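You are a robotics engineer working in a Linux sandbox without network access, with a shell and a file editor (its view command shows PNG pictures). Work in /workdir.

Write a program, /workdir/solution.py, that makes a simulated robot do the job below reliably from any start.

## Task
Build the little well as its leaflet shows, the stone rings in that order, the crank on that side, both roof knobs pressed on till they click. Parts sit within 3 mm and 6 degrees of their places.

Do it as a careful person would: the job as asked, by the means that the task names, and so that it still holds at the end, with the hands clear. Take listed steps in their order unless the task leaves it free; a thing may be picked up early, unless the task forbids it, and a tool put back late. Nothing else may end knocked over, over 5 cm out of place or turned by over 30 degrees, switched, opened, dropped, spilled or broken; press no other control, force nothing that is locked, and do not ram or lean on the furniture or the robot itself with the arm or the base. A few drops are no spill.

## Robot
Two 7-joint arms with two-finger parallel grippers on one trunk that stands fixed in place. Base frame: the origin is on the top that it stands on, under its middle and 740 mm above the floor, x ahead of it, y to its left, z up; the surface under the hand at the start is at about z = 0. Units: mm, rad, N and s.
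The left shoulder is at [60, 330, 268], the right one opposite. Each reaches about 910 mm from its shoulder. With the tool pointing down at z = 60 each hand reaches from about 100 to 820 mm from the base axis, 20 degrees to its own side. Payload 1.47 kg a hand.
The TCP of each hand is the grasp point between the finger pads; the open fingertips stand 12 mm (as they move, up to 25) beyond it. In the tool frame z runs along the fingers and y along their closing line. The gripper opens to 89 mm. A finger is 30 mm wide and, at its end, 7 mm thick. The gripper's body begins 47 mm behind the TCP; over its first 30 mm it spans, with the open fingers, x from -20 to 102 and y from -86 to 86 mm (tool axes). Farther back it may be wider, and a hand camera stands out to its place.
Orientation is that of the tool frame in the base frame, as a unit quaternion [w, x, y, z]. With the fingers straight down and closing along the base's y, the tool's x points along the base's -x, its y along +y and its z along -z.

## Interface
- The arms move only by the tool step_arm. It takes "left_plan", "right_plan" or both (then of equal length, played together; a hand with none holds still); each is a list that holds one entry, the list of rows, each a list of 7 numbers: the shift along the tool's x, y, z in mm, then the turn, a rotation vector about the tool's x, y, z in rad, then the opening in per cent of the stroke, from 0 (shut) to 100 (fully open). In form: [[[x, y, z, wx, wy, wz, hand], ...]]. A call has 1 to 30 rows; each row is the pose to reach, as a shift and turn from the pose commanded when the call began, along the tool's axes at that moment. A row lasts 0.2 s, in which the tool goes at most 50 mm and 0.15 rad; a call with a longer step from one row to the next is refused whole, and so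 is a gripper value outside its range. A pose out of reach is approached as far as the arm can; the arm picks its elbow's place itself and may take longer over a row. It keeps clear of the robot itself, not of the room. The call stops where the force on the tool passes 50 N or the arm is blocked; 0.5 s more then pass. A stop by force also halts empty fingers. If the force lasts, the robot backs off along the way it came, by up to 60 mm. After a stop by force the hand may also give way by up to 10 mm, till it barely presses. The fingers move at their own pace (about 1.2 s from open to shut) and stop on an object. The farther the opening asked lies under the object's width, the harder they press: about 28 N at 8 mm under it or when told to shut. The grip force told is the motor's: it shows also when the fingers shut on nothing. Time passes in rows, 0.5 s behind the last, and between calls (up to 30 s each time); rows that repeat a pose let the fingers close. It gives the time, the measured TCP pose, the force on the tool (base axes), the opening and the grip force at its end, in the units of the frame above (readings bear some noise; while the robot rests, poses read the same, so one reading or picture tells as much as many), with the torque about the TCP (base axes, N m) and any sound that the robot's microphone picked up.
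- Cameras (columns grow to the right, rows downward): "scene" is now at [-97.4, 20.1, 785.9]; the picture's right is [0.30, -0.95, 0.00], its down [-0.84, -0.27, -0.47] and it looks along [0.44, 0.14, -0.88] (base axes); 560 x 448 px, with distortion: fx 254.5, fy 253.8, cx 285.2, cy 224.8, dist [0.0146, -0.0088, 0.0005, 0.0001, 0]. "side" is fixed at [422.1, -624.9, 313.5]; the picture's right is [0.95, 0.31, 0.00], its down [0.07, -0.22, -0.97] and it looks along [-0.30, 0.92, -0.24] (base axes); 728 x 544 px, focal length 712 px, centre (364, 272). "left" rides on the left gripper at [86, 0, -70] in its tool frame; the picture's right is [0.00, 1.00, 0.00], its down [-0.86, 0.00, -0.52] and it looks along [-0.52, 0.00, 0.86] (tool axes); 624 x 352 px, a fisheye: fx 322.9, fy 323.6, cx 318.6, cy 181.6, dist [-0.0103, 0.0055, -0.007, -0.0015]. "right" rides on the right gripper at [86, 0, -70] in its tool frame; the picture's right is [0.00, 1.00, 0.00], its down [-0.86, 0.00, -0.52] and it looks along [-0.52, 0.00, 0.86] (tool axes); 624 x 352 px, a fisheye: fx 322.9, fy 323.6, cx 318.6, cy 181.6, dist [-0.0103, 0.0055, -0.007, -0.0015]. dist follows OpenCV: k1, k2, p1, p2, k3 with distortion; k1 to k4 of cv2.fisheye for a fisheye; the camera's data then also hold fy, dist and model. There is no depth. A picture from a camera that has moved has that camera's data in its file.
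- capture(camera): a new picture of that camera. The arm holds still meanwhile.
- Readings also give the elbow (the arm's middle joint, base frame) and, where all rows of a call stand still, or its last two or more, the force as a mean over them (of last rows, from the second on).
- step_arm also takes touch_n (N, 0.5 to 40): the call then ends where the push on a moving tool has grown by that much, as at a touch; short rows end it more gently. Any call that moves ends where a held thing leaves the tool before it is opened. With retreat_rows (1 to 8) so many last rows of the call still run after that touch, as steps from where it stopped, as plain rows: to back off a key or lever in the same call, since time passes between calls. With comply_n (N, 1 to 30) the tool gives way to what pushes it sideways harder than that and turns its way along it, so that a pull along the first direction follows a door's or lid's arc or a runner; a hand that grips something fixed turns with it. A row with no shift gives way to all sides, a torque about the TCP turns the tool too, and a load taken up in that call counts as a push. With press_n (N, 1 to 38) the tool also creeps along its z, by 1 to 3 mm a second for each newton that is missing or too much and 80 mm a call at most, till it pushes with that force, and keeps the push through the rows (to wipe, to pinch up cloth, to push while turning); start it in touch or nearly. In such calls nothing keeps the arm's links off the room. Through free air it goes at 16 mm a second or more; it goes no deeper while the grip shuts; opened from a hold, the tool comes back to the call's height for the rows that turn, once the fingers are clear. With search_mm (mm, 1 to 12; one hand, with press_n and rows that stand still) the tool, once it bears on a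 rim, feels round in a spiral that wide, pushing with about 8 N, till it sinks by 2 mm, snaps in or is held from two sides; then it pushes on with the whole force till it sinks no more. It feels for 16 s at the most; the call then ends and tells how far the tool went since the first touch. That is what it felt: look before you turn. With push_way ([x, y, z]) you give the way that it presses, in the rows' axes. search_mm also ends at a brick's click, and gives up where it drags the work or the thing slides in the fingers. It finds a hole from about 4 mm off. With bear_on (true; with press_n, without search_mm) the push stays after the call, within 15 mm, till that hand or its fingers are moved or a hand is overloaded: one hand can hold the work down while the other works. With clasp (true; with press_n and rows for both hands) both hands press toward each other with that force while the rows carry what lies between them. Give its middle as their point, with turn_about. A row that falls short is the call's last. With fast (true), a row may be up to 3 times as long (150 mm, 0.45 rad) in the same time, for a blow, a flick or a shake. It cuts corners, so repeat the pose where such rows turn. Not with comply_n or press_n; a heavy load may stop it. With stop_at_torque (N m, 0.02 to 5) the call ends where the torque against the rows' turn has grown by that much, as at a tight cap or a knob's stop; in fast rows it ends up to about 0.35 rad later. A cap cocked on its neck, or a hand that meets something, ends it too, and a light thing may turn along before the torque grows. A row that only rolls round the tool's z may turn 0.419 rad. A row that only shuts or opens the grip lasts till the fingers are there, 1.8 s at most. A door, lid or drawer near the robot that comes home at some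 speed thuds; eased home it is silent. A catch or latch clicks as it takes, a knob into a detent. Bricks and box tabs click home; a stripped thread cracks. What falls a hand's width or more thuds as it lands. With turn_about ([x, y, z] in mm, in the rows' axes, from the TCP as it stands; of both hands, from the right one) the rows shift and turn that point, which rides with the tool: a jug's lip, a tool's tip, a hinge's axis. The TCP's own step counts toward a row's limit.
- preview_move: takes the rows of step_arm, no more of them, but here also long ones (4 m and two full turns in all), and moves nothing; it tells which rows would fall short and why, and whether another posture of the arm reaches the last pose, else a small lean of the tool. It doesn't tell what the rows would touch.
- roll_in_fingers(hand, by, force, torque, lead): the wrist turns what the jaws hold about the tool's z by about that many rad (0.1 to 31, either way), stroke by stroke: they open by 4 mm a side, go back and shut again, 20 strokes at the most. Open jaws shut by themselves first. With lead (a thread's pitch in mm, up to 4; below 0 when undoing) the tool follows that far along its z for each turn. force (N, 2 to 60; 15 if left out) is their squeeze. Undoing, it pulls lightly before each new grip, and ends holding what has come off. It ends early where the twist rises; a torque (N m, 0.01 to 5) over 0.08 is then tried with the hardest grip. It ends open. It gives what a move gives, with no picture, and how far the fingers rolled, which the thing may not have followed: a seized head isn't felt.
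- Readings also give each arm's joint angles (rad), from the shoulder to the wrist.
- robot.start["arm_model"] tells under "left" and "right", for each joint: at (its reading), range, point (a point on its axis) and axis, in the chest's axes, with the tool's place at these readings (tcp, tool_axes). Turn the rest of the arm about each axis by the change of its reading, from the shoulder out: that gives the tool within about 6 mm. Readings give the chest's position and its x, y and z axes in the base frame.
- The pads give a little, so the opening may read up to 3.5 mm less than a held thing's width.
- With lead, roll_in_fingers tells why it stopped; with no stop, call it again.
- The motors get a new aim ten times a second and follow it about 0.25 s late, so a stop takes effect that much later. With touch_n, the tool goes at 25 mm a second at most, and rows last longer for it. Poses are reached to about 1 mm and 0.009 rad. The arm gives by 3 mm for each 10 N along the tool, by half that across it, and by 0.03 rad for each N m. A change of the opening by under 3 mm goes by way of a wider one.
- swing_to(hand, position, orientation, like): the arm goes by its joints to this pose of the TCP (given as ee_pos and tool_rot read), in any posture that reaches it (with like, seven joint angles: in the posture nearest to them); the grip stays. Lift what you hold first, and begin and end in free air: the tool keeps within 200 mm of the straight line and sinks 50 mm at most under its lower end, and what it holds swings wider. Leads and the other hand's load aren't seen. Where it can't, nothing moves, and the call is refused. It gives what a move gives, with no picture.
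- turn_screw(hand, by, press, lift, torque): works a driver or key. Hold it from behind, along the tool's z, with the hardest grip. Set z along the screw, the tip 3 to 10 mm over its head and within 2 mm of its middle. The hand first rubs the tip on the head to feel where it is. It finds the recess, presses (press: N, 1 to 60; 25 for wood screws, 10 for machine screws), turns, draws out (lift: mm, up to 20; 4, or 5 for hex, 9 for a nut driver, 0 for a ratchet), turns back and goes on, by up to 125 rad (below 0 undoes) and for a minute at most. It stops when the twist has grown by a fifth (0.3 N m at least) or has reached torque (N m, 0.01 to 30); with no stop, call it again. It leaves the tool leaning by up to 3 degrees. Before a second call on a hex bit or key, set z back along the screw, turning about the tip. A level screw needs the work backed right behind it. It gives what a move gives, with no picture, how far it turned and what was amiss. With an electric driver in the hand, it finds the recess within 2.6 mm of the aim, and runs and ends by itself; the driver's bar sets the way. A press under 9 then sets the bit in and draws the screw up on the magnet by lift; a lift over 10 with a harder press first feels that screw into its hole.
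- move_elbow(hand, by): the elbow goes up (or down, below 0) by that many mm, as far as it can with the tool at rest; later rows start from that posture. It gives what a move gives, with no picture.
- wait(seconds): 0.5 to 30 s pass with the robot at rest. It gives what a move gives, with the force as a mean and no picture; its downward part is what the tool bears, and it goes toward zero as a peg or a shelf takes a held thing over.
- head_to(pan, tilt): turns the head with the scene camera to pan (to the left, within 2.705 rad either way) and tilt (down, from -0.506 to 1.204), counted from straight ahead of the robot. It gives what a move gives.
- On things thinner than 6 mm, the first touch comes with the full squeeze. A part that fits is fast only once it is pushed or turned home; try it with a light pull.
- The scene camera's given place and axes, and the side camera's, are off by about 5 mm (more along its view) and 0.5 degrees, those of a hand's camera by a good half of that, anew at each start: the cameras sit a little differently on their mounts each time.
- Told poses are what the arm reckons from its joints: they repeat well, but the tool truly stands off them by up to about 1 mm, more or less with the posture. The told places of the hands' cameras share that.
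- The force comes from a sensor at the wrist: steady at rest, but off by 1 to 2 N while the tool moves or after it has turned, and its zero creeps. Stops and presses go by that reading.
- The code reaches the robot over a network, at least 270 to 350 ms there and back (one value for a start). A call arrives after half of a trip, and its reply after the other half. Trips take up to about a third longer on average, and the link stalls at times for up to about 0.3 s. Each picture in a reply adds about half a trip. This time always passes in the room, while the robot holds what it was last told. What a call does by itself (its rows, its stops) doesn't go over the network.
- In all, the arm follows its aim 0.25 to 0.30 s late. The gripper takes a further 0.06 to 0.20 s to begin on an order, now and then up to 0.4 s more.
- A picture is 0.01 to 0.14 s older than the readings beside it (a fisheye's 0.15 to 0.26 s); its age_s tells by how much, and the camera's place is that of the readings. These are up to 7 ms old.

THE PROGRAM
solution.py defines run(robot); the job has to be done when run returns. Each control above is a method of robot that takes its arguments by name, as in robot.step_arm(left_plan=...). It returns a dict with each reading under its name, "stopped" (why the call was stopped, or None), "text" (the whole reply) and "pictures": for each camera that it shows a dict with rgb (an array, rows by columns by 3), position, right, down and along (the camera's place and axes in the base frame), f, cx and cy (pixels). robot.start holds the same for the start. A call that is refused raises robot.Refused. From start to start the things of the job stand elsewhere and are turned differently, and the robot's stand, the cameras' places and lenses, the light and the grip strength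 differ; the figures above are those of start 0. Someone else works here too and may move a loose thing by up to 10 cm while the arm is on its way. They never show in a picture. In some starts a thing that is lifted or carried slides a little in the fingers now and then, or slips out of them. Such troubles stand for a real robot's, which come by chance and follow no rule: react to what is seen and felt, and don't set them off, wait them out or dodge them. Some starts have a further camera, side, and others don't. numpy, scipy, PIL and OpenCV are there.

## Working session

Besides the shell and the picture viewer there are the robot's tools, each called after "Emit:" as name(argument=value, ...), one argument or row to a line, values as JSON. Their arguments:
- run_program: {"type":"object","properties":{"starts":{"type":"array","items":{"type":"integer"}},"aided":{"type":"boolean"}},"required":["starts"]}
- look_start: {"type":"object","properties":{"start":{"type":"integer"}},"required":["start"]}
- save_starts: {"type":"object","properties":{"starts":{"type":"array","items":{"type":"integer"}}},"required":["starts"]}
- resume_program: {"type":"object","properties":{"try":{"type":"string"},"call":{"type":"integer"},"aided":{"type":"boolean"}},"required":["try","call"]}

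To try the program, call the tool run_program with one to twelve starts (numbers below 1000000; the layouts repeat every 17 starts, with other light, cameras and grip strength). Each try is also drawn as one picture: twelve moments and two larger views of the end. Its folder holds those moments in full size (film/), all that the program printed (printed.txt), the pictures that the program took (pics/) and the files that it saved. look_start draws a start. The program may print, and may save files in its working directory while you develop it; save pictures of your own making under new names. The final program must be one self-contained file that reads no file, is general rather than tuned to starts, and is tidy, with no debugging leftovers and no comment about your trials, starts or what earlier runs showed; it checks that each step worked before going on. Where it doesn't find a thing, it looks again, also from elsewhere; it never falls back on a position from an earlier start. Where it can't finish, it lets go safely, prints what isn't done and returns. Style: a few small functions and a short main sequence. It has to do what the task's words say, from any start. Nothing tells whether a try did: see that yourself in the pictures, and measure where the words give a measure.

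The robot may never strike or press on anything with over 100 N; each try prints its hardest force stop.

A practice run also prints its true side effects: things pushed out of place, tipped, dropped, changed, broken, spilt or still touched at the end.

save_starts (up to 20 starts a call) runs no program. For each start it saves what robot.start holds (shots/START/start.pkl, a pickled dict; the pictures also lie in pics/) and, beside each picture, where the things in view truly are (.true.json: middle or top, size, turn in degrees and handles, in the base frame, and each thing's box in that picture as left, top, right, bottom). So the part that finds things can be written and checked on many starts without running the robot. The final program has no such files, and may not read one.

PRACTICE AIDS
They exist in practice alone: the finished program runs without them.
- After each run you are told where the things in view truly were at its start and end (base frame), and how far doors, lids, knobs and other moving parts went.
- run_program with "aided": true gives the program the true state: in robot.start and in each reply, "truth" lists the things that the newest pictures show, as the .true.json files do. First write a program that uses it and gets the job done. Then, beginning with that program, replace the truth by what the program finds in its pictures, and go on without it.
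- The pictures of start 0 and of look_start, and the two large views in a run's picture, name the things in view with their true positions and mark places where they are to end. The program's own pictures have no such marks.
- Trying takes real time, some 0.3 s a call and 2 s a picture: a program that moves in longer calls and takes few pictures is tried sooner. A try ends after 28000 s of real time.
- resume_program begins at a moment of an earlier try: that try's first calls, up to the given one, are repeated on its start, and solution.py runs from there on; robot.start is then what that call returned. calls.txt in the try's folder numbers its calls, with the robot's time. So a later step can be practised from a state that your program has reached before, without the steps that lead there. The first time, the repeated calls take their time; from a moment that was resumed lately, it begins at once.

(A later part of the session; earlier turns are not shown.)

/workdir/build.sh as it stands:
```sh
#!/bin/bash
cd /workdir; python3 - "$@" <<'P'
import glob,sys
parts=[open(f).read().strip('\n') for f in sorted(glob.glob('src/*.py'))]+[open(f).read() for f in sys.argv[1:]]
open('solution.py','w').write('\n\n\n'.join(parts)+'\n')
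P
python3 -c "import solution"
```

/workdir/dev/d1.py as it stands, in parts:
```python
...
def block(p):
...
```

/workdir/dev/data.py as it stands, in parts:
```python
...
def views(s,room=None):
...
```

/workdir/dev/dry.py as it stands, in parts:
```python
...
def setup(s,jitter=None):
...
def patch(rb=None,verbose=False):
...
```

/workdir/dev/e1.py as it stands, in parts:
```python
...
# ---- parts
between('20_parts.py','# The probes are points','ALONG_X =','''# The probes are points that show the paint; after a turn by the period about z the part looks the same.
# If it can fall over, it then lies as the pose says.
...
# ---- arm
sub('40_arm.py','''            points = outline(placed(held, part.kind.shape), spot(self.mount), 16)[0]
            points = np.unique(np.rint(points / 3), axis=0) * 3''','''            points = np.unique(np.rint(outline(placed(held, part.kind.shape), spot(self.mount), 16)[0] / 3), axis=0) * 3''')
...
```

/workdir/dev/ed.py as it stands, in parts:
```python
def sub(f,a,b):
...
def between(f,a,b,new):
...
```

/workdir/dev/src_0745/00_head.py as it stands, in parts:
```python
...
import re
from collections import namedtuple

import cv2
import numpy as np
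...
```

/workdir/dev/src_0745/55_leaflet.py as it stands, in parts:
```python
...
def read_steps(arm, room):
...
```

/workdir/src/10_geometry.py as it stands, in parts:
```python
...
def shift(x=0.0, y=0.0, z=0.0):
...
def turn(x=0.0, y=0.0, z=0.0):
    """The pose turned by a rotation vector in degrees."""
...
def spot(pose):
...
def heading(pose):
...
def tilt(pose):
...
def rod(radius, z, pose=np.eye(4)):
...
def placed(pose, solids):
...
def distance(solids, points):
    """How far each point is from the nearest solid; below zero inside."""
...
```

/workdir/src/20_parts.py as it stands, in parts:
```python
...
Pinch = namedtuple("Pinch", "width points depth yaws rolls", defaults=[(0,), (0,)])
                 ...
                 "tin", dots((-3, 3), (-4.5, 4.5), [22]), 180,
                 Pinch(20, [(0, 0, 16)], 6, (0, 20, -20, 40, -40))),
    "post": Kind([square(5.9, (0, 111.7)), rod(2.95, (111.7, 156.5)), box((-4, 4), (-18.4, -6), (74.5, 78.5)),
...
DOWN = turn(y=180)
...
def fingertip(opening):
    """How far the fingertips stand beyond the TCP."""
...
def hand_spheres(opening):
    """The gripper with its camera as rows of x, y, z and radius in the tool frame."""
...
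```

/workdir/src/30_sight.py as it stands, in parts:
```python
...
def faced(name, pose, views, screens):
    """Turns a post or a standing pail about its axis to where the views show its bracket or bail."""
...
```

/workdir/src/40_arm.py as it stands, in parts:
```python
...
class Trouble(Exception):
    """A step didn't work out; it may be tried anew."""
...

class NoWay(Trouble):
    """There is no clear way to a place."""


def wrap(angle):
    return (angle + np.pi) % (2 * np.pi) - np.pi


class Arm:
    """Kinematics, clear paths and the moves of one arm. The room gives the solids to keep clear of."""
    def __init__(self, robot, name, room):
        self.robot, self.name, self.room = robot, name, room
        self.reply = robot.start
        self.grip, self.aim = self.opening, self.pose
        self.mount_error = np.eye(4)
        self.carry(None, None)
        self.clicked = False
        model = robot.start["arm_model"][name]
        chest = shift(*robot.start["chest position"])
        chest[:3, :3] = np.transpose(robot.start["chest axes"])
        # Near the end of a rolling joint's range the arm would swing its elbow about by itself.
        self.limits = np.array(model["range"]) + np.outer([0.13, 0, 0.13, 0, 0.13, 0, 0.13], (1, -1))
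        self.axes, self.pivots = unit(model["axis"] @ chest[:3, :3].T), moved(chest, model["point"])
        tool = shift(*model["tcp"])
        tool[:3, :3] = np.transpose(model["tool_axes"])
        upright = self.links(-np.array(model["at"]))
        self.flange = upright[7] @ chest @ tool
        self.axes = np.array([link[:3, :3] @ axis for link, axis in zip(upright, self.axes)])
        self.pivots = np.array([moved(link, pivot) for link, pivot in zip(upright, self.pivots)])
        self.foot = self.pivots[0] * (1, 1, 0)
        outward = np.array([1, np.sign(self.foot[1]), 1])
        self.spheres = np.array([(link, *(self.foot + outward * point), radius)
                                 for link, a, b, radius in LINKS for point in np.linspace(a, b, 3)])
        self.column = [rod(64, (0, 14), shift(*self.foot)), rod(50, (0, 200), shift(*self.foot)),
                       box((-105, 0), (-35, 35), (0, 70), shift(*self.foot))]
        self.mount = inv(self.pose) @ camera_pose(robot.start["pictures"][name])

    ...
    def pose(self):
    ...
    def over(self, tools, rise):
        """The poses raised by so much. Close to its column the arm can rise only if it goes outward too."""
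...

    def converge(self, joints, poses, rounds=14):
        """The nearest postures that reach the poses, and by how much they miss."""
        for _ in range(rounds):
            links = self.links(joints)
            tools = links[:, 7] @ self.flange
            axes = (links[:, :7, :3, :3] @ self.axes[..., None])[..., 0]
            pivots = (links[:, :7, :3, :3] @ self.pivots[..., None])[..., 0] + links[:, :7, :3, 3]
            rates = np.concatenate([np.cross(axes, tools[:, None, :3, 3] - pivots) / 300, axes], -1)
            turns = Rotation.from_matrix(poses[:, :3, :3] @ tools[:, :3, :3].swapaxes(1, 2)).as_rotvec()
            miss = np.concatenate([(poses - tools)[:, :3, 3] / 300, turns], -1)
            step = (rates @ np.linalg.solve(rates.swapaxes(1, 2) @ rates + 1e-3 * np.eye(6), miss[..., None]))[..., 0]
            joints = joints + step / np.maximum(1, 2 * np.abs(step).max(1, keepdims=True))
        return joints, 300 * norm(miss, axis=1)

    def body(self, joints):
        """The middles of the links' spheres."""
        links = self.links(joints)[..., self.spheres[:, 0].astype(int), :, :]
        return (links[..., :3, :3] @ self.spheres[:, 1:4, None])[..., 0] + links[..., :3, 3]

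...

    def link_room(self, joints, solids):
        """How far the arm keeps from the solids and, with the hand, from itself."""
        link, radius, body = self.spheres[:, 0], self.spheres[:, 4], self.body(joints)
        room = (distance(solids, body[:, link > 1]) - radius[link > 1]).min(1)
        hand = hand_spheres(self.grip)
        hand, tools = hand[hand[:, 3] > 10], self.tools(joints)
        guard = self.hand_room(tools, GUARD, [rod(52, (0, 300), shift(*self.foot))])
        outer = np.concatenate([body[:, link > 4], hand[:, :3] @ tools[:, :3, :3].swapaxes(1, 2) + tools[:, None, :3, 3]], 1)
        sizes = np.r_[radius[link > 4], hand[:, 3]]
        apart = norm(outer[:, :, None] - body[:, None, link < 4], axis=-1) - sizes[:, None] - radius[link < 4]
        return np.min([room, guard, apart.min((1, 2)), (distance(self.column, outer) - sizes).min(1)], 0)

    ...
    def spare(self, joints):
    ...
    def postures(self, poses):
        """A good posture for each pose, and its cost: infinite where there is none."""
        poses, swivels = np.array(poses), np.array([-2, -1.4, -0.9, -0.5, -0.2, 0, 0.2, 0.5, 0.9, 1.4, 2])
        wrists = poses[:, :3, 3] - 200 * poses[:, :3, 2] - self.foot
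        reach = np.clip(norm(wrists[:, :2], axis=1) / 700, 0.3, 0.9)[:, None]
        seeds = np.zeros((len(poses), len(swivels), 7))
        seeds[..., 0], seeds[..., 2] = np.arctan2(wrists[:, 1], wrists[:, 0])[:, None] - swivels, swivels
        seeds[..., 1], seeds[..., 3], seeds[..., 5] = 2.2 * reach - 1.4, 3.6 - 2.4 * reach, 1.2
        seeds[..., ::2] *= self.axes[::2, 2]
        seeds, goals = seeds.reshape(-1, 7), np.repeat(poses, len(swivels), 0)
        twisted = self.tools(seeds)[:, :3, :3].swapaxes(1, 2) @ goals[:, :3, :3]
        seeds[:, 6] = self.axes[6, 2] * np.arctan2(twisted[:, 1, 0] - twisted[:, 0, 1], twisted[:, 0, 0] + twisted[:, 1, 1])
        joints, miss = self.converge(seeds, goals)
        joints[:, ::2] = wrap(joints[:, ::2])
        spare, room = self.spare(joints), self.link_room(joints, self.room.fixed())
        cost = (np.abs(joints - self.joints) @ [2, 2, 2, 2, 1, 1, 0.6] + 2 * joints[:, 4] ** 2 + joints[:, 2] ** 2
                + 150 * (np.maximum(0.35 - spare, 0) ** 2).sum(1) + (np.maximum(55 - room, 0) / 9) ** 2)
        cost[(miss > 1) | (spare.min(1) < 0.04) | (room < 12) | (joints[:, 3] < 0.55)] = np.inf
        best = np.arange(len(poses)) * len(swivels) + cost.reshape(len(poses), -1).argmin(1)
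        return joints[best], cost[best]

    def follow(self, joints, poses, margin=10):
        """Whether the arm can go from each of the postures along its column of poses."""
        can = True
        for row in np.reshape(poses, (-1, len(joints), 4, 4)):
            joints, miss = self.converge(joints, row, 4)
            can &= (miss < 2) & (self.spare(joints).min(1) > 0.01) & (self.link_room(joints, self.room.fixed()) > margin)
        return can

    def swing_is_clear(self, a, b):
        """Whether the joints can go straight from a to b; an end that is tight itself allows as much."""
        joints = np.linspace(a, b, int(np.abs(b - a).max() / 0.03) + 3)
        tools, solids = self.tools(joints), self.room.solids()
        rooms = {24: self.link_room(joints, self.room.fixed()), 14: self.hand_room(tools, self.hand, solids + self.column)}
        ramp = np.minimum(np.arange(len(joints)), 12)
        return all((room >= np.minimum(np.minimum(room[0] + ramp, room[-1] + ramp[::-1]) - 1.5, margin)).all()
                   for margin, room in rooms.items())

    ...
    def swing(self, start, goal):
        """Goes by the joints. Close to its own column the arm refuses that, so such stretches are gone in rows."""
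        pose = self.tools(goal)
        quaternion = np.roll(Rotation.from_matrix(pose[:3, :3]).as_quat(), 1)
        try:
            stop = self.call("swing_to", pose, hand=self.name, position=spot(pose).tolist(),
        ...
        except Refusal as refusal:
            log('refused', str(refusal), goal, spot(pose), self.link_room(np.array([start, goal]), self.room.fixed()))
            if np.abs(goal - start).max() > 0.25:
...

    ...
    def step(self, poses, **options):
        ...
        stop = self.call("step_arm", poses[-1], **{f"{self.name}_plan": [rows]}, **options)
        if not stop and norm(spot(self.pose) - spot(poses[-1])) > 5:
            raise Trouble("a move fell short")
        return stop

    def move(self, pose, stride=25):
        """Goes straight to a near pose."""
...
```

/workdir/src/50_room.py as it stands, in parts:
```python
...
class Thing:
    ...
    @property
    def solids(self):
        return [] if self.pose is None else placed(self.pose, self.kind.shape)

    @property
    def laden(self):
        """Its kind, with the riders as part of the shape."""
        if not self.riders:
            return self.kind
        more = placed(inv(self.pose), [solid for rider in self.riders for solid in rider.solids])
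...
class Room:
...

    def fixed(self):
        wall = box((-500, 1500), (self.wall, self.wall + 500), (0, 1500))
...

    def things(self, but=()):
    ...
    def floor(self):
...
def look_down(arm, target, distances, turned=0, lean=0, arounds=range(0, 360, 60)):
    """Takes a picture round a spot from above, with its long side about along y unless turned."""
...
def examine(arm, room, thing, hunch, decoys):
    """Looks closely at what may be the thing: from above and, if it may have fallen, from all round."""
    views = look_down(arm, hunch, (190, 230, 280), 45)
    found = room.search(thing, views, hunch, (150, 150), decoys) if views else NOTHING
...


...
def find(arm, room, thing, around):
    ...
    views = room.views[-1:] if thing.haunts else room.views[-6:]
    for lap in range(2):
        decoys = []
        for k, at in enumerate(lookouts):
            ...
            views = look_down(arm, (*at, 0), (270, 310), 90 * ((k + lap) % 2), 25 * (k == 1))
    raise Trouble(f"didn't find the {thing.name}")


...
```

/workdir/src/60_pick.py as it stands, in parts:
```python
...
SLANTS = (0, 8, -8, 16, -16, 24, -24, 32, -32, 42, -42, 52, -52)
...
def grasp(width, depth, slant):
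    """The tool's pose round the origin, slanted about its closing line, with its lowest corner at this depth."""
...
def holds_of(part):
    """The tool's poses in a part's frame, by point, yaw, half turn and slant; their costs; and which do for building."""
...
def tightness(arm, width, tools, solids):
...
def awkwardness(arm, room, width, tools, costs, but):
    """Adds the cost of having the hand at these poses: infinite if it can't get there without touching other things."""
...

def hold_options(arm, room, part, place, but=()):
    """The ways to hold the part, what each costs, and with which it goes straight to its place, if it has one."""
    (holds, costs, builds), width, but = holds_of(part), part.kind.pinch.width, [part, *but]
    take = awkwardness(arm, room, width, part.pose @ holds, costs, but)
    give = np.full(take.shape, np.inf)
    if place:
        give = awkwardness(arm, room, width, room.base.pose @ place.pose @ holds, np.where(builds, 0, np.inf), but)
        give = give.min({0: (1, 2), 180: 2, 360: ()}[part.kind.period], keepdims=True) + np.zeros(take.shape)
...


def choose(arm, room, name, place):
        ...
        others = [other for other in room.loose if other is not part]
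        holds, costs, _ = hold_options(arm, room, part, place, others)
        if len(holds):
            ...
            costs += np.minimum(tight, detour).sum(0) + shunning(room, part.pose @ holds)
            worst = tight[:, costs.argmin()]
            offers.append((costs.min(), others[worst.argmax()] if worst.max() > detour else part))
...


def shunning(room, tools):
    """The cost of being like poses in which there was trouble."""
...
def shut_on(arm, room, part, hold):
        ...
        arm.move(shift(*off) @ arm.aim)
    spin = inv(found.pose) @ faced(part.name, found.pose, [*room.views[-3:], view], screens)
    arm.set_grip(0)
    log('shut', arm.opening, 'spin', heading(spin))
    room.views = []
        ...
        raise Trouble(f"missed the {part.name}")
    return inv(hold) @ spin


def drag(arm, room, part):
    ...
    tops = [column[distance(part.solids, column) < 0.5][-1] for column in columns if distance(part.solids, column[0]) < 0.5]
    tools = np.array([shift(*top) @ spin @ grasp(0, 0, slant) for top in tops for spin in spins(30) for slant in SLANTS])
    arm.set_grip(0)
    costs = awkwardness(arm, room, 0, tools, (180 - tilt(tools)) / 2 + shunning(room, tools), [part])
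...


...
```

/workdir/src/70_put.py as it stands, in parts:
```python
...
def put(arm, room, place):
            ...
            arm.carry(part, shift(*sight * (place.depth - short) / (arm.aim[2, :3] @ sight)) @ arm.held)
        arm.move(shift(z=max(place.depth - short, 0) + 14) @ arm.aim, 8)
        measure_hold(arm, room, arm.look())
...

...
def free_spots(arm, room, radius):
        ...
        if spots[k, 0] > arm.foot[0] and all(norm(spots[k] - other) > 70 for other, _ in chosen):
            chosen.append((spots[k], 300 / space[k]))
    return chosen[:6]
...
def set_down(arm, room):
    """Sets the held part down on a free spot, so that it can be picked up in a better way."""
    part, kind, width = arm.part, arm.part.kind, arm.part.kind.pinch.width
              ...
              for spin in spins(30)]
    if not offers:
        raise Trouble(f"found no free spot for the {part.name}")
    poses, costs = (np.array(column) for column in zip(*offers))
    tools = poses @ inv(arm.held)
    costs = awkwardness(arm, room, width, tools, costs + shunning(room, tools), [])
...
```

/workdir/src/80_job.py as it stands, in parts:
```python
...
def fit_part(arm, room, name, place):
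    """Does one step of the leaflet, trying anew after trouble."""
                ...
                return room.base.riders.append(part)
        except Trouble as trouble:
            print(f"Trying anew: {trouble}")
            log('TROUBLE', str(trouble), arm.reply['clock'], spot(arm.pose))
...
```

```bash
cd /workdir; cp -r src dev/src_1100; cat dev/ed.py; cat dev/dry.py | head -80; cat dev/dryall.sh
```

```text
def sub(f,a,b):
    f='/workdir/src/'+f if '/' not in f else f
    s=open(f).read(); assert s.count(a)==1,(f,a,s.count(a)); open(f,'w').write(s.replace(a,b))
def between(f,a,b,new):
    f='/workdir/src/'+f if '/' not in f else f
    s=open(f).read(); i=s.index(a); j=s.index(b,i) if b else len(s); open(f,'w').write(s[:i]+new+s[j:])
# planning only: kinematic fake robot, perfect perception
from data import *
import time,sys,copy
def quat(P): return np.roll(Rotation.from_matrix(P[:3,:3]).as_quat(),1).tolist()
class Dry:
    class Refused(Exception): pass
    def __init__(s,st):
        s.start=st; s.r={k:v for k,v in st.items() if k not in('pictures','arm_model')}; s.r['text']=''; s.r['stopped']=None; s.arms={}; s.width=0; s.calls=0; s.minwall=1e3; s.minself=1e3; s.trace=[]
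    def set(s,h,j):
        a=s.arms[h]; P=a.tools(j); s.r=dict(s.r); s.r.update({h+'_joint angles':j.tolist(),h+'_ee_pos':spot(P).tolist(),h+'_tool_rot':quat(P)})
    def swing_to(s,hand,position,orientation,like): s.calls+=1; s.set(hand,np.array(like)); s.minself=min(s.minself,s.arms[hand].link_room(np.array([like]),s.arms[hand].room.fixed())[0]); s.trace.append(('swing',np.array(like))); return s.r
    def preview_move(s,**k): return {'text':'every row is in reach'}
    def step_arm(s,left_plan,**o):
        s.calls+=1; a=s.arms['left']; j=np.array(s.r['left_joint angles']); P=a.aim
        for row in left_plan[0]:
            goal=P@twist([*row[:3],*np.degrees(row[3:6])]); j,miss=a.converge(j[None],goal[None],6); j=j[0]
            lr=a.link_room(j[None],a.room.fixed())[0]; s.minself=min(s.minself,lr)
            if miss[0]>2 or (j<a.limits[:,0]).any() or (j>a.limits[:,1]).any(): print('   !! limit',j,miss)
        s.set('left',j); s.r['left_gripper_width']=max(row[6]*.888,s.width if row[6]==0 else 0); return s.r
def setup(s,jitter=None):
    st=start(s); rb=Dry(st); room=Room(); arm=Arm(rb,'left',room); right=Arm(rb,'right',room); rb.arms=dict(left=arm,right=right)
    room.wall=13+arm.leftmost(); room.idle_arm=park(right); T=runtruth(s)
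    room.base.pose=T['base'][0]; room.wall=spot(room.base.pose)[1]+340; room.leaflet.pose=T['leaflet'][0]; room.block.pose=T['block'][0]; room.clutter=55
    room.block.riders=[Thing('post',P) for P in T['post']]; room.parts=list(room.block.riders)+[Thing(k,P) for k in T if k not in('post','block','base','leaflet') for P in T[k]]
    return rb,arm,room
def patch(rb=None,verbose=False):
  S.log=(lambda *a:print('     ',*[('%.2f'%x if isinstance(x,float) else x) for x in a]) if a[0] in ('offer','hold','set down') else None) if verbose else (lambda *a:print('[set down',a[1],a[2][:2].round(),'tilt %.0f]'%a[4],end=' ') if a[0]=='set down' else print('[%s lean %.0f c %.0f]'%(a[1],a[7],a[3]),end=' ') if a[0]=='hold' else print('[drag',*a[1:],']',end=' ') if a[0]=='drag' else None); S.DEV=lambda *a:None
  class NoView: screens=[]; arm=None
  def again(arm,room,part): arm.robot.width=part.kind.pinch.width; room.views.append(NoView())
  Arm.look=lambda s:NoView(); S.look_again=again; S.measure_hold=lambda *a:True; S.measure_base=lambda *a:None; S.measure_posts=lambda *a:None; S.faced=lambda n,p,*a:p
  S.fit=lambda shape,pose,*a,**k:Fit(pose,1.0,1.0); S.read_rings=lambda *a:['grey ring','cream ring','grey ring','red ring']; S.read_crank=lambda *a:0
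  def insert(arm,room,place,goal,nudge):
    home=room.base.pose@goal@inv(arm.held); come_down(arm,home,5); arm.clicked=True; return 0
  S.insert=insert
  def find(arm,room,thing,around): thing.kind=KINDS[thing.name]; P=thing.haunts[-1]; thing.pose=P if abs(tilt(P)-90)<6 and thing.kind.lying else shift(*spot(P)[:2])@turn(z=heading(P))
  S.find=find
  _drag=S.drag
  def drag(arm,room,part):
    ways=[]; log0=S.log; S.log=lambda *a:(ways.append(a[2]),log0(*a)); arm.robot.width=0
    try: _drag(arm,room,part)
    finally: S.log=log0
    part.pose=shift(*ways[0]*0.6)@part.haunts[-1]
  S.drag=drag
def build(rb,arm,room):
    for name,place in read_steps(arm,room):
        rb.minself=1e3; n=len(rb.trace); t1=time.process_time(); print('  ',name,end=' ')
        try: fit_part(arm,room,name,place)
        except Trouble as e: print('FAILED',e); break
        print('swings',len(rb.trace)-n,'room %.0f'%rb.minself,'cpu %.1f'%(time.process_time()-t1),flush=True)
    withdraw(arm,room)
if __name__=='__main__':
  patch()
  for s in map(int,sys.argv[1:]):
    rb,arm,room=setup(s); print('== layout',s); build(rb,arm,room)
cd /workdir/dev; export OMP_NUM_THREADS=1 OPENBLAS_NUM_THREADS=1; (python3 dry.py 0 2 4 6 8 10 12 14 16 > o1.txt 2>&1 &  python3 dry.py 1 3 5 7 9 11 13 15 > o2.txt 2>&1; wait); cat o1.txt o2.txt | awk '/layout|FAIL|Trying|limit|Error|File|set down|Could/ || / c [3-9][0-9]\]| c 1[0-9][0-9]/ || (NF>5 && (($(NF-2)<22) || ($(NF-4)>5) || ($NF>9)))' | uniq
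```

```bash
cd /workdir/dev; python3 - <<'P'
from ed import *
# --- arm: agility, wrist clearance
between('40_arm.py','    def converge(','    def body(','''    def rates(self, joints):
        """The tool's pose in each posture, and how it shifts (in units of 300 mm) and turns with each joint."""
        links = self.links(joints)
        tools = links[:, 7] @ self.flange
        axes = (links[:, :7, :3, :3] @ self.axes[..., None])[..., 0]
        pivots = (links[:, :7, :3, :3] @ self.pivots[..., None])[..., 0] + links[:, :7, :3, 3]
        return tools, np.concatenate([np.cross(axes, tools[:, None, :3, 3] - pivots) / 300, axes], -1)

    def agility(self, joints):
        """Is near zero where joints line up; there a short move would swing the elbow far about."""
        rates = self.rates(joints)[1]
        return np.sqrt(abs(np.linalg.eigvalsh(rates.swapaxes(1, 2) @ rates)[:, 0]))

    def converge(self, joints, poses, rounds=14):
        """The nearest postures that reach the poses, and by how much they miss."""
        for _ in range(rounds):
            tools, rates = self.rates(joints)
            turns = Rotation.from_matrix(poses[:, :3, :3] @ tools[:, :3, :3].swapaxes(1, 2)).as_rotvec()
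            miss = np.concatenate([(poses - tools)[:, :3, 3] / 300, turns], -1)
            step = (rates @ np.linalg.solve(rates.swapaxes(1, 2) @ rates + 1e-3 * np.eye(6), miss[..., None]))[..., 0]
            joints = joints + step / np.maximum(1, 2 * np.abs(step).max(1, keepdims=True))
        return joints, 300 * norm(miss, axis=1)

''')
between('40_arm.py','    def link_room(','        hand = hand_spheres(self.grip)\n        hand, tools','''    def link_room(self, joints):
        """How far the arm keeps from the room and, with the hand, from itself."""
        link, radius, body = self.spheres[:, 0], self.spheres[:, 4], self.body(joints)
        room, wrist = ((distance(solids, body[:, link > first]) - radius[link > first]).min(1)
                       for solids, first in ((self.room.fixed(), 1), (self.room.tall(), 4)))
''')
sub('40_arm.py','return np.min([room, guard, apart','return np.min([room, wrist, guard, apart')
sub('40_arm.py','''        spare, room = self.spare(joints), self.link_room(joints, self.room.fixed())
''','''        spare, room, agility = self.spare(joints), self.link_room(joints), self.agility(joints)
''')
sub('40_arm.py','''(np.maximum(55 - room, 0) / 9) ** 2)
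        cost[(miss > 1) | (spare.min(1) < 0.04) | (room < 12) | (joints[:, 3] < 0.55)] = np.inf''','''(np.maximum(55 - room, 0) / 9) ** 2
                + 1000 * np.maximum(0.25 - agility, 0) ** 2)
        cost[(miss > 1) | (spare.min(1) < 0.04) | (room < 12) | (agility < 0.1) | (joints[:, 3] < 0.55)] = np.inf''')
sub('40_arm.py','''(self.link_room(joints, self.room.fixed()) > margin)''','''(self.link_room(joints) > margin) & (self.agility(joints) > 0.08)''')
sub('40_arm.py','{24: self.link_room(joints, self.room.fixed()),','{24: self.link_room(joints),')
sub('40_arm.py','self.link_room(np.array([start, goal]), self.room.fixed())','self.link_room(np.array([start, goal]))')
sub('40_arm.py','if not stop and norm(spot(self.pose) - spot(poses[-1])) > 5:','if not stop and "press_n" not in options and norm(spot(self.pose) - spot(poses[-1])) > 5:')
sub('40_arm.py','rod(64, (0, 14), shift(*self.foot))','rod(64, (0, 10), shift(*self.foot))')
sub('40_arm.py','''class NoWay(Trouble):
    """There is no clear way to a place."""
''','''class NoWay(Trouble):
    """There is no clear way to a place."""


class Missing(Trouble):
    """A thing isn't to be found anywhere."""
''')
# --- room
sub('50_room.py','''    def solids(self):
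        return self.fixed() + self.things() + self.floor() + self.ghosts
''','''    def solids(self):
        return self.fixed() + self.things() + self.floor() + self.ghosts

    def tall(self):
        """What the wrist may meet when it comes low."""
        return placed(shift(z=-15), self.floor()) + [solid for solid in self.things() + self.ghosts if solid.half.max() > 12
                                                     and solid.pose[2, 3] + abs(solid.pose[2, :3]) @ solid.half > 40]
''')
sub('50_room.py','views = look_down(arm, hunch, (190, 230, 280), 45)','views = look_down(arm, hunch, (190, 230, 280), 45, 20 * (hunch[2] > 40))')
sub('50_room.py','''    for lap in range(2):
        decoys''','''    for lap in range(3):
        decoys''')
sub('50_room.py','''raise Trouble(f"didn't find the {thing.name}")''','''raise Missing(f"didn't find the {thing.name}")''')
sub('80_job.py','''        except Trouble as trouble:
            print(f"Trying anew''','''        except Missing:
            raise
        except Trouble as trouble:
            print(f"Trying anew''')
# --- pail
sub('20_parts.py','Pinch(20, [(0, 0, 16)], 6, (0, 20, -20, 40, -40))','Pinch(20, [(0, 0, 16)], 6, (0, 45, -45))')
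sub('60_pick.py','''    spin = inv(found.pose) @ faced(part.name, found.pose, [*room.views[-3:], view], screens)
''','''    spin = heading(inv(found.pose) @ faced(part.name, found.pose, [*room.views[-3:], view], screens))
''')
sub('60_pick.py',"'spin', heading(spin))","'spin', spin)")
sub('60_pick.py','''    return inv(hold) @ spin
''','''    return inv(hold) @ turn(z=45 * round(spin / 45))  # flat sides come to lie against the pads
''')
# --- drag with the fingertips' lowest edge
sub('60_pick.py','''    tools = np.array([shift(*top) @ spin @ grasp(0, 0, slant) for top in tops for spin in spins(30) for slant in SLANTS])
''','''    tools = np.array([shift(*top) @ spin @ turn(y=slant) @ DOWN @ shift(15 * np.sign(slant), 0, -fingertip(0))
                      for top in tops for spin in spins(30) for slant in SLANTS])
''')
# --- put: look at the foot against the base, not against its socket
sub('70_put.py','arm.move(shift(z=max(place.depth - short, 0) + 14) @ arm.aim, 8)','arm.move(shift(z=max(place.depth - short, 0) + (42 if part.name == "post" else 14)) @ arm.aim, 10)')
sub('70_put.py','''    if not offers:
        raise Trouble(f"found no free spot for the {part.name}")
    poses, costs = (np.array(column) for column in zip(*offers))
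''','''    poses, costs = (np.array(column) for column in zip(*offers, (part.haunts[0], 200)))
''')
sub('70_put.py','"""Sets the held part down on a free spot, so that it can be picked up in a better way."""','"""Sets the held part down on a free spot, so that it can be picked up in a better way; or else where it was."""')
P
sed -i 's/,s.arms\[hand\].room.fixed())\[0\]/)[0]/; s/a.link_room(j\[None\],a.room.fixed())/a.link_room(j[None])/' dry.py; cd ..; ./build.sh dev/log.py; sed -n 1,60p dev/x3.py; time bash dev/dryall.sh
```

```text
# dry runs with a fallen or moved part
from dry import *
import traceback
patch()
for seed in map(int,sys.argv[1:]):
    dice=np.random.default_rng(seed); s=int(dice.integers(17)); rb,arm,room=setup(s); steps=read_steps(arm,room)
    K=int(dice.choice([0,2,3,4,4,4,5,5,6,6,7,8,9,10,10,11,11]))
    for name,place in steps[:K]:
        p=[t for t in room.loose if t.name==name][0]; p.pose=room.base.pose@place.pose; room.base.riders.append(p)
        if p in room.block.riders: room.block.riders.remove(p)
    name,place=steps[K]; p=[t for t in room.loose if t.name==name][0]
    if p in room.block.riders: room.block.riders.remove(p)
    old=p.pose; b=spot(room.base.pose)
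    if name in TUMBLED: p.kind=TUMBLED[name][0]
    for _ in range(200):
        at=spot(old)+(b-spot(old))*dice.choice([0,dice.uniform(),1])+dice.normal(0,35,3); rest=p.kind.lying[dice.integers(len(p.kind.lying))] if p.kind.lying else np.eye(4)
        if name=='post': rest=rest@turn(z=dice.choice([0,90,180]))@shift(z=0); rest=shift(-60)@rest
        P=shift(*at[:2])@turn(z=dice.uniform(0,360))@rest
        if name=='post' and skin(placed(P,p.kind.shape),5)[:,2].min()<-1: continue
        P=dropped(p.kind.shape,P,room.things([p]))
        if distance(room.things([p])+arm.column+room.fixed(),skin(placed(P,p.kind.shape),5)).min()>-0.5 and np.ptp(moved(P,p.kind.probes)[:,2])<25 and spot(P@p.kind.shape[0].pose)[2]<35: break
    p.pose=P; p.haunts=[old]; arm.grip=20
    for t in room.loose:
        if t.name==name and t is not p: t.name='other'
    arm.travel([shift(*b[:2],300)@turn(z=180)@DOWN])
    print(seed,'layout',s,name,'at',(spot(P@p.kind.shape[0].pose)-b).round(),'axis',P[:3,2].round(1),end=' '); t1=time.process_time()
    try: fit_part(arm,room,name,place); print('ok %.0f'%(time.process_time()-t1))
    except Trouble as e: print('FAILED',e)
    except Exception: traceback.print_exc()
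    sys.stdout.flush()
Still running in the background as job /tmp/bash_jobs.1000/37ad2ee640b1 (pid 32483).
```

```bash
tail -n +28 /tmp/bash_jobs.1000/37ad2ee640b1/stdout | cut -c1-260; cat /tmp/bash_jobs.1000/37ad2ee640b1/stderr
```

```text
    try: fit_part(arm,room,name,place); print('ok %.0f'%(time.process_time()-t1))
    except Trouble as e: print('FAILED',e)
    except Exception: traceback.print_exc()
    sys.stdout.flush()
== layout 0
   cream ring [cream ring lean 32 c 64] swings 4 room 40 cpu 6.0
   grey ring [grey ring lean 24 c 45] swings 3 room 31 cpu 5.3
   knob [knob lean 8 c 6] swings 4 room 58 cpu 9.4
== layout 2
   cream ring [cream ring lean 32 c 101] swings 4 room 17 cpu 4.3
   knob [knob lean 8 c 7] swings 2 room 59 cpu 9.2
   knob [knob lean 32 c 36] swings 4 room 60 cpu 6.0
== layout 4
   cream ring [cream ring lean 32 c 65] swings 4 room 46 cpu 5.9
   post [post lean 24 c 25] swings 3 room 16 cpu 2.6
   knob [knob lean 8 c 6] swings 4 room 48 cpu 11.7
== layout 6
   grey ring [grey ring lean 0 c 7] swings 3 room 40 cpu 9.8
   knob [knob lean 8 c 8] swings 4 room 35 cpu 10.3
== layout 8
   grey ring [grey ring lean 0 c 4] swings 2 room 36 cpu 9.3
   knob [knob lean 8 c 6] swings 3 room 51 cpu 10.5
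== layout 10
   knob [knob lean 8 c 6] swings 4 room 58 cpu 10.3
== layout 12
   grey ring [post lean 0 c 56] [set down post [266. -20.] tilt 0] [grey ring lean 32 c 65] swings 5 room 17 cpu 9.3
   knob [knob lean 8 c 6] swings 4 room 55 cpu 11.4
== layout 14
   cream ring [cream ring lean 32 c 69] swings 4 room 25 cpu 5.5
   knob [knob lean 8 c 7] swings 4 room 86 cpu 10.9
== layout 16
   knob [knob lean 8 c 7] swings 4 room 47 cpu 10.4
   knob [knob lean 32 c 36] swings 4 room 61 cpu 6.2
== layout 1
   cream ring [cream ring lean 32 c 73] swings 3 room 21 cpu 5.1
   knob [knob lean 8 c 6] swings 4 room 62 cpu 10.0
== layout 3
   beam [beam lean 32 c 33] swings 4 room 26 cpu 3.6
   knob [knob lean 8 c 9] swings 2 room 55 cpu 9.4
== layout 5
   cream ring Trying anew: found no clear way
Trying anew: found no clear way
FAILED gave up on the cream ring
== layout 7
   grey ring [grey ring lean 0 c 6] swings 3 room 40 cpu 9.4
   cream ring [cream ring lean 16 c 31] swings 3 room 36 cpu 6.5
   post [post lean 16 c 23] swings 3 room 19 cpu 2.6
   knob [knob lean 8 c 7] swings 3 room 60 cpu 10.9
== layout 9
   knob [knob lean 8 c 7] swings 4 room 51 cpu 10.6
== layout 11
   grey ring [grey ring lean 0 c 4] swings 2 room 36 cpu 9.1
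   cream ring [cream ring lean 16 c 34] swings 3 room 42 cpu 6.4
   red ring [red ring lean 0 c 21] swings 7 room 23 cpu 16.5
   knob [knob lean 8 c 6] swings 3 room 51 cpu 10.8
== layout 13
   cream ring [cream ring lean 16 c 33] swings 2 room 30 cpu 6.3
   grey ring [post lean 8 c 58] [set down post [246. 420.] tilt 0] Trying anew: found no clear way
Trying anew: found no clear way
FAILED gave up on the grey ring
== layout 15
   knob [knob lean 8 c 7] swings 4 room 60 cpu 10.1
   knob [knob lean 32 c 43] swings 4 room 14 cpu 6.4

real	9m42.706s
user	18m1.737s
sys	0m7.138s
```

```bash
cd /workdir/dev; export OMP_NUM_THREADS=1 OPENBLAS_NUM_THREADS=1; cat > y8.py <<'P'
from dry import *
patch()
for s,name,K in ((5,'cream ring',1),(13,'grey ring',2),(2,'cream ring',1),(12,'grey ring',2)):
  for mode in ('new','no agility','no tall'):
    rb,arm,room=setup(s); steps=read_steps(arm,room)
    p=min([t for t in room.parts if t.name==name],key=lambda t:norm(spot(t.pose)-arm.foot))
    if s in (12,13):
        q=min(room.block.riders,key=lambda t:norm(spot(t.pose)-spot(p.pose))); room.parts.remove(q)
    if mode=='no agility': arm.agility=lambda j:np.ones(len(j))
    if mode=='no tall': room.tall=lambda:[]
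    holds,costs,ready=hold_options(arm,room,p,steps[K][1])
    print(s,mode,spot(p.pose),norm(spot(p.pose)-arm.foot).round(),len(holds),np.sort(costs)[:5])
    if mode!='new' and len(holds):
        T=p.pose@holds[np.argsort(costs)[:3]]; J,c=arm.postures(T); J2,c2=arm.postures(arm.over(T,70))
        print('    ag',Arm.agility(arm,J),Arm.agility(arm,J2),'room',arm.link_room(J),'lean',180-tilt(T),J[0],J2[0])
P
python3 y8.py
```

```text
5 new [161. 348.   0.] 103.0 0 []
5 no agility [161. 348.   0.] 103.0 0 []
5 no tall [161. 348.   0.] 103.0 0 []
13 new [164. 367.   0.] 110.0 6 [32.48 37.16 37.17 84.87 88.9 ]
13 no agility [164. 367.   0.] 110.0 6 [32.48 36.98 37.14 84.87 88.9 ]
    ag [0.28 0.21 0.22] [0.32 0.32 0.33] room [28.01 18.29 15.81] lean [32. 32. 32.] [-0.84 -0.3   0.56  3.    0.2   0.97 -0.14] [-1.05 -0.68  0.77  2.9   0.37  1.38 -0.36]
13 no tall [164. 367.   0.] 110.0 8 [32.48 37.16 37.17 84.87 88.53]
    ag [0.28 0.27 0.29] [0.32 0.32 0.33] room [28.01 18.29 15.81] lean [32. 32. 32.] [-0.84 -0.3   0.56  3.    0.2   0.97 -0.14] [-1.05 -0.68  0.77  2.9   0.37  1.38 -0.36]
2 new [170. 302.   0.] 114.0 3 [ 72.98 185.28 250.01]
2 no agility [170. 302.   0.] 114.0 3 [ 72.99 182.32 249.25]
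    ag [0.21 0.14 0.21] [0.31 0.29 0.21] room [16.89 20.54 17.3 ] lean [32. 42. 52.] [-0.43 -0.41  1.    3.    0.32  0.98 -0.41] [-0.42 -0.81  0.93  2.91  0.41  1.39 -0.61]
2 no tall [170. 302.   0.] 114.0 4 [ 36.39  72.95 185.28 249.38]
    ag [0.26 0.26 0.14] [0.3  0.31 0.29] room [21.89 16.89 20.54] lean [24. 32. 42.] [-0.1  -0.49  0.51  3.11  0.29  0.92 -0.24] [-0.44 -0.97  0.83  2.99  0.52  1.43 -0.55]
12 new [158. 336.   0.] 98.0 3 [ 37.78  90.15 158.79]
12 no agility [158. 336.   0.] 98.0 3 [ 37.78  90.15 156.55]
    ag [0.27 0.3  0.2 ] [0.39 0.38 0.17] room [16.96 12.07 23.07] lean [32. 42. 52.] [ 0.4  -0.35 -0.56  3.04 -0.22  0.98  0.18] [ 0.11 -0.53 -0.2   2.92 -0.08  1.3   0.09]
12 no tall [158. 336.   0.] 98.0 3 [ 37.78  90.15 158.12]
    ag [0.27 0.3  0.2 ] [0.39 0.38 0.17] room [16.96 12.07 23.07] lean [32. 42. 52.] [ 0.4  -0.35 -0.56  3.04 -0.22  0.98  0.18] [ 0.11 -0.53 -0.2   2.92 -0.08  1.3   0.09]
```

```bash
cd /workdir/dev; export OMP_NUM_THREADS=1 OPENBLAS_NUM_THREADS=1; python3 - <<'P'
from ed import *
between('40_arm.py','    def link_room(','        hand = hand_spheres(self.grip)\n        hand, tools','''    def wrist_room(self, joints, solids):
        wrist = self.spheres[:, 0] > 4
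        return (distance(solids, self.body(joints)[:, wrist]) - self.spheres[wrist, 4]).min(1)

    def link_room(self, joints):
        """How far the arm keeps from the room and, with the hand, from itself."""
        link, radius, body = self.spheres[:, 0], self.spheres[:, 4], self.body(joints)
        room = (distance(self.room.fixed(), body[:, link > 1]) - radius[link > 1]).min(1)
        wrist = self.wrist_room(joints, self.room.tall())
''')
sub('50_room.py','''    def fixed(self):''','''    @contextmanager
    def without(self, parts):
        """The room as if these parts were gone."""
        every, self.parts = self.parts, [part for part in self.parts if part not in parts]
        yield
        self.parts = every

    def fixed(self):''')
sub('00_head.py','from collections import namedtuple\n','from collections import namedtuple\nfrom contextlib import contextmanager\n')
sub('60_pick.py','def hold_options(arm, room, part, place, but=()):','def hold_options(arm, room, part, place):')
sub('60_pick.py','''    (holds, costs, builds), width, but = holds_of(part), part.kind.pinch.width, [part, *but]
    take = awkwardness(arm, room, width, part.pose @ holds, costs, but)''','''    (holds, costs, builds), width = holds_of(part), part.kind.pinch.width
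    take = awkwardness(arm, room, width, part.pose @ holds, costs, [part])''')
sub('60_pick.py','np.where(builds, 0, np.inf), but)','np.where(builds, 0, np.inf), [part])')
between('60_pick.py','        holds, costs, _ = hold_options(arm, room, part, place, others)','            worst = tight','''        with room.without(others):
            holds, costs, _ = hold_options(arm, room, part, place)
            tools = part.pose @ holds
            joints = arm.postures(tools)[0] if len(tools) else None
        if len(tools):
            tight = np.array([np.where(arm.wrist_room(joints, other.solids) > 12, 0, np.inf)
                              + tightness(arm, part.kind.pinch.width, tools, other.solids) for other in others] + [0 * costs])
            costs += np.minimum(tight, detour).sum(0) + shunning(room, tools)
''')
sub('70_put.py','chosen.append((spots[k], 300 / space[k]))','chosen.append((spots[k], 300 / space[k] + 4000 / norm(spots[k] - arm.foot)))')
P
cd ..; ./build.sh dev/log.py; cd dev; cat > y9.py <<'P'
from dry import *
patch(verbose=True)
for s in map(int,sys.argv[1:]):
    rb,arm,room=setup(s); print('== layout',s)
    for name,place in read_steps(arm,room)[:3]:
        try: fit_part(arm,room,name,place)
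        except Trouble as e: print('FAILED',e); break
P
python3 y9.py 5 > o1.txt 2>&1 & python3 y9.py 13 2 > o2.txt 2>&1; wait; cat o1.txt o2.txt | uniq | head -60
```

```text
== layout 5
      offer grey ring 3.58 grey ring 0.05
      offer grey ring 4.04 grey ring 0.67
      hold grey ring cost 3.46 ready True lean 0.00 [-0.    0.   24.04]
      offer cream ring 126.35 post inf
      hold post cost 54.28 ready False lean 0.00 [ -0.     0.   116.92]
      set down post [266. -40.   0.] tilt 0.00 17.00
      offer cream ring 91.47 cream ring 0.42
      hold cream ring cost 85.74 ready True lean 32.00 [ 2.52 -0.   28.64]
      offer grey ring 2.28 grey ring 0.30
      hold grey ring cost 1.84 ready True lean 0.00 [ 0.   -0.   24.04]
== layout 13
      offer grey ring 5.24 grey ring 0.04
      offer grey ring 76.16 post inf
      hold grey ring cost 5.18 ready True lean 0.00 [ 0.    0.   24.04]
      offer cream ring 33.14 cream ring 0.01
      hold cream ring cost 33.09 ready True lean 16.00 [ 0.26 -0.96 27.32]
      offer grey ring 95.13 post inf
      hold post cost 57.92 ready False lean 8.00 [  1.51   0.   118.77]
      set down post [246. -40.   0.] tilt 0.00 16.53
      offer grey ring 59.86 grey ring 0.14
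      hold grey ring cost 59.57 ready True lean 32.00 [ 1.78 -1.78 28.64]
== layout 2
      offer grey ring 5.62 grey ring 0.10
      offer grey ring 6.12 grey ring 0.53
      hold grey ring cost 5.32 ready True lean 0.00 [-0.    0.   24.04]
      offer cream ring 95.53 post inf
      hold post cost 54.48 ready False lean 0.00 [ -0.     0.   116.92]
      set down post [266. -40.   0.] tilt 0.00 15.46
      offer cream ring 59.16 cream ring 0.09
      hold cream ring cost 58.99 ready True lean 24.00 [ 0.26  0.15 28.24]
      offer grey ring 2.09 grey ring 0.20
      hold grey ring cost 1.92 ready True lean 0.00 [-0.    0.   24.04]
```

```bash
cd /workdir; ./build.sh dev/log.py; grep -c "INDUCED" solution.py; tail -5 solution.py
```

```text
2
    _find(arm, room, thing, around)
    if thing.haunts:
        for t in (room.views[-1].raw[1].get('truth') or []):
            if t['name'].split()[-1] == thing.name.split()[-1]: log('    truth', t['name'], np.array(t['centre']), t['yaw'], t['tilt'])
```

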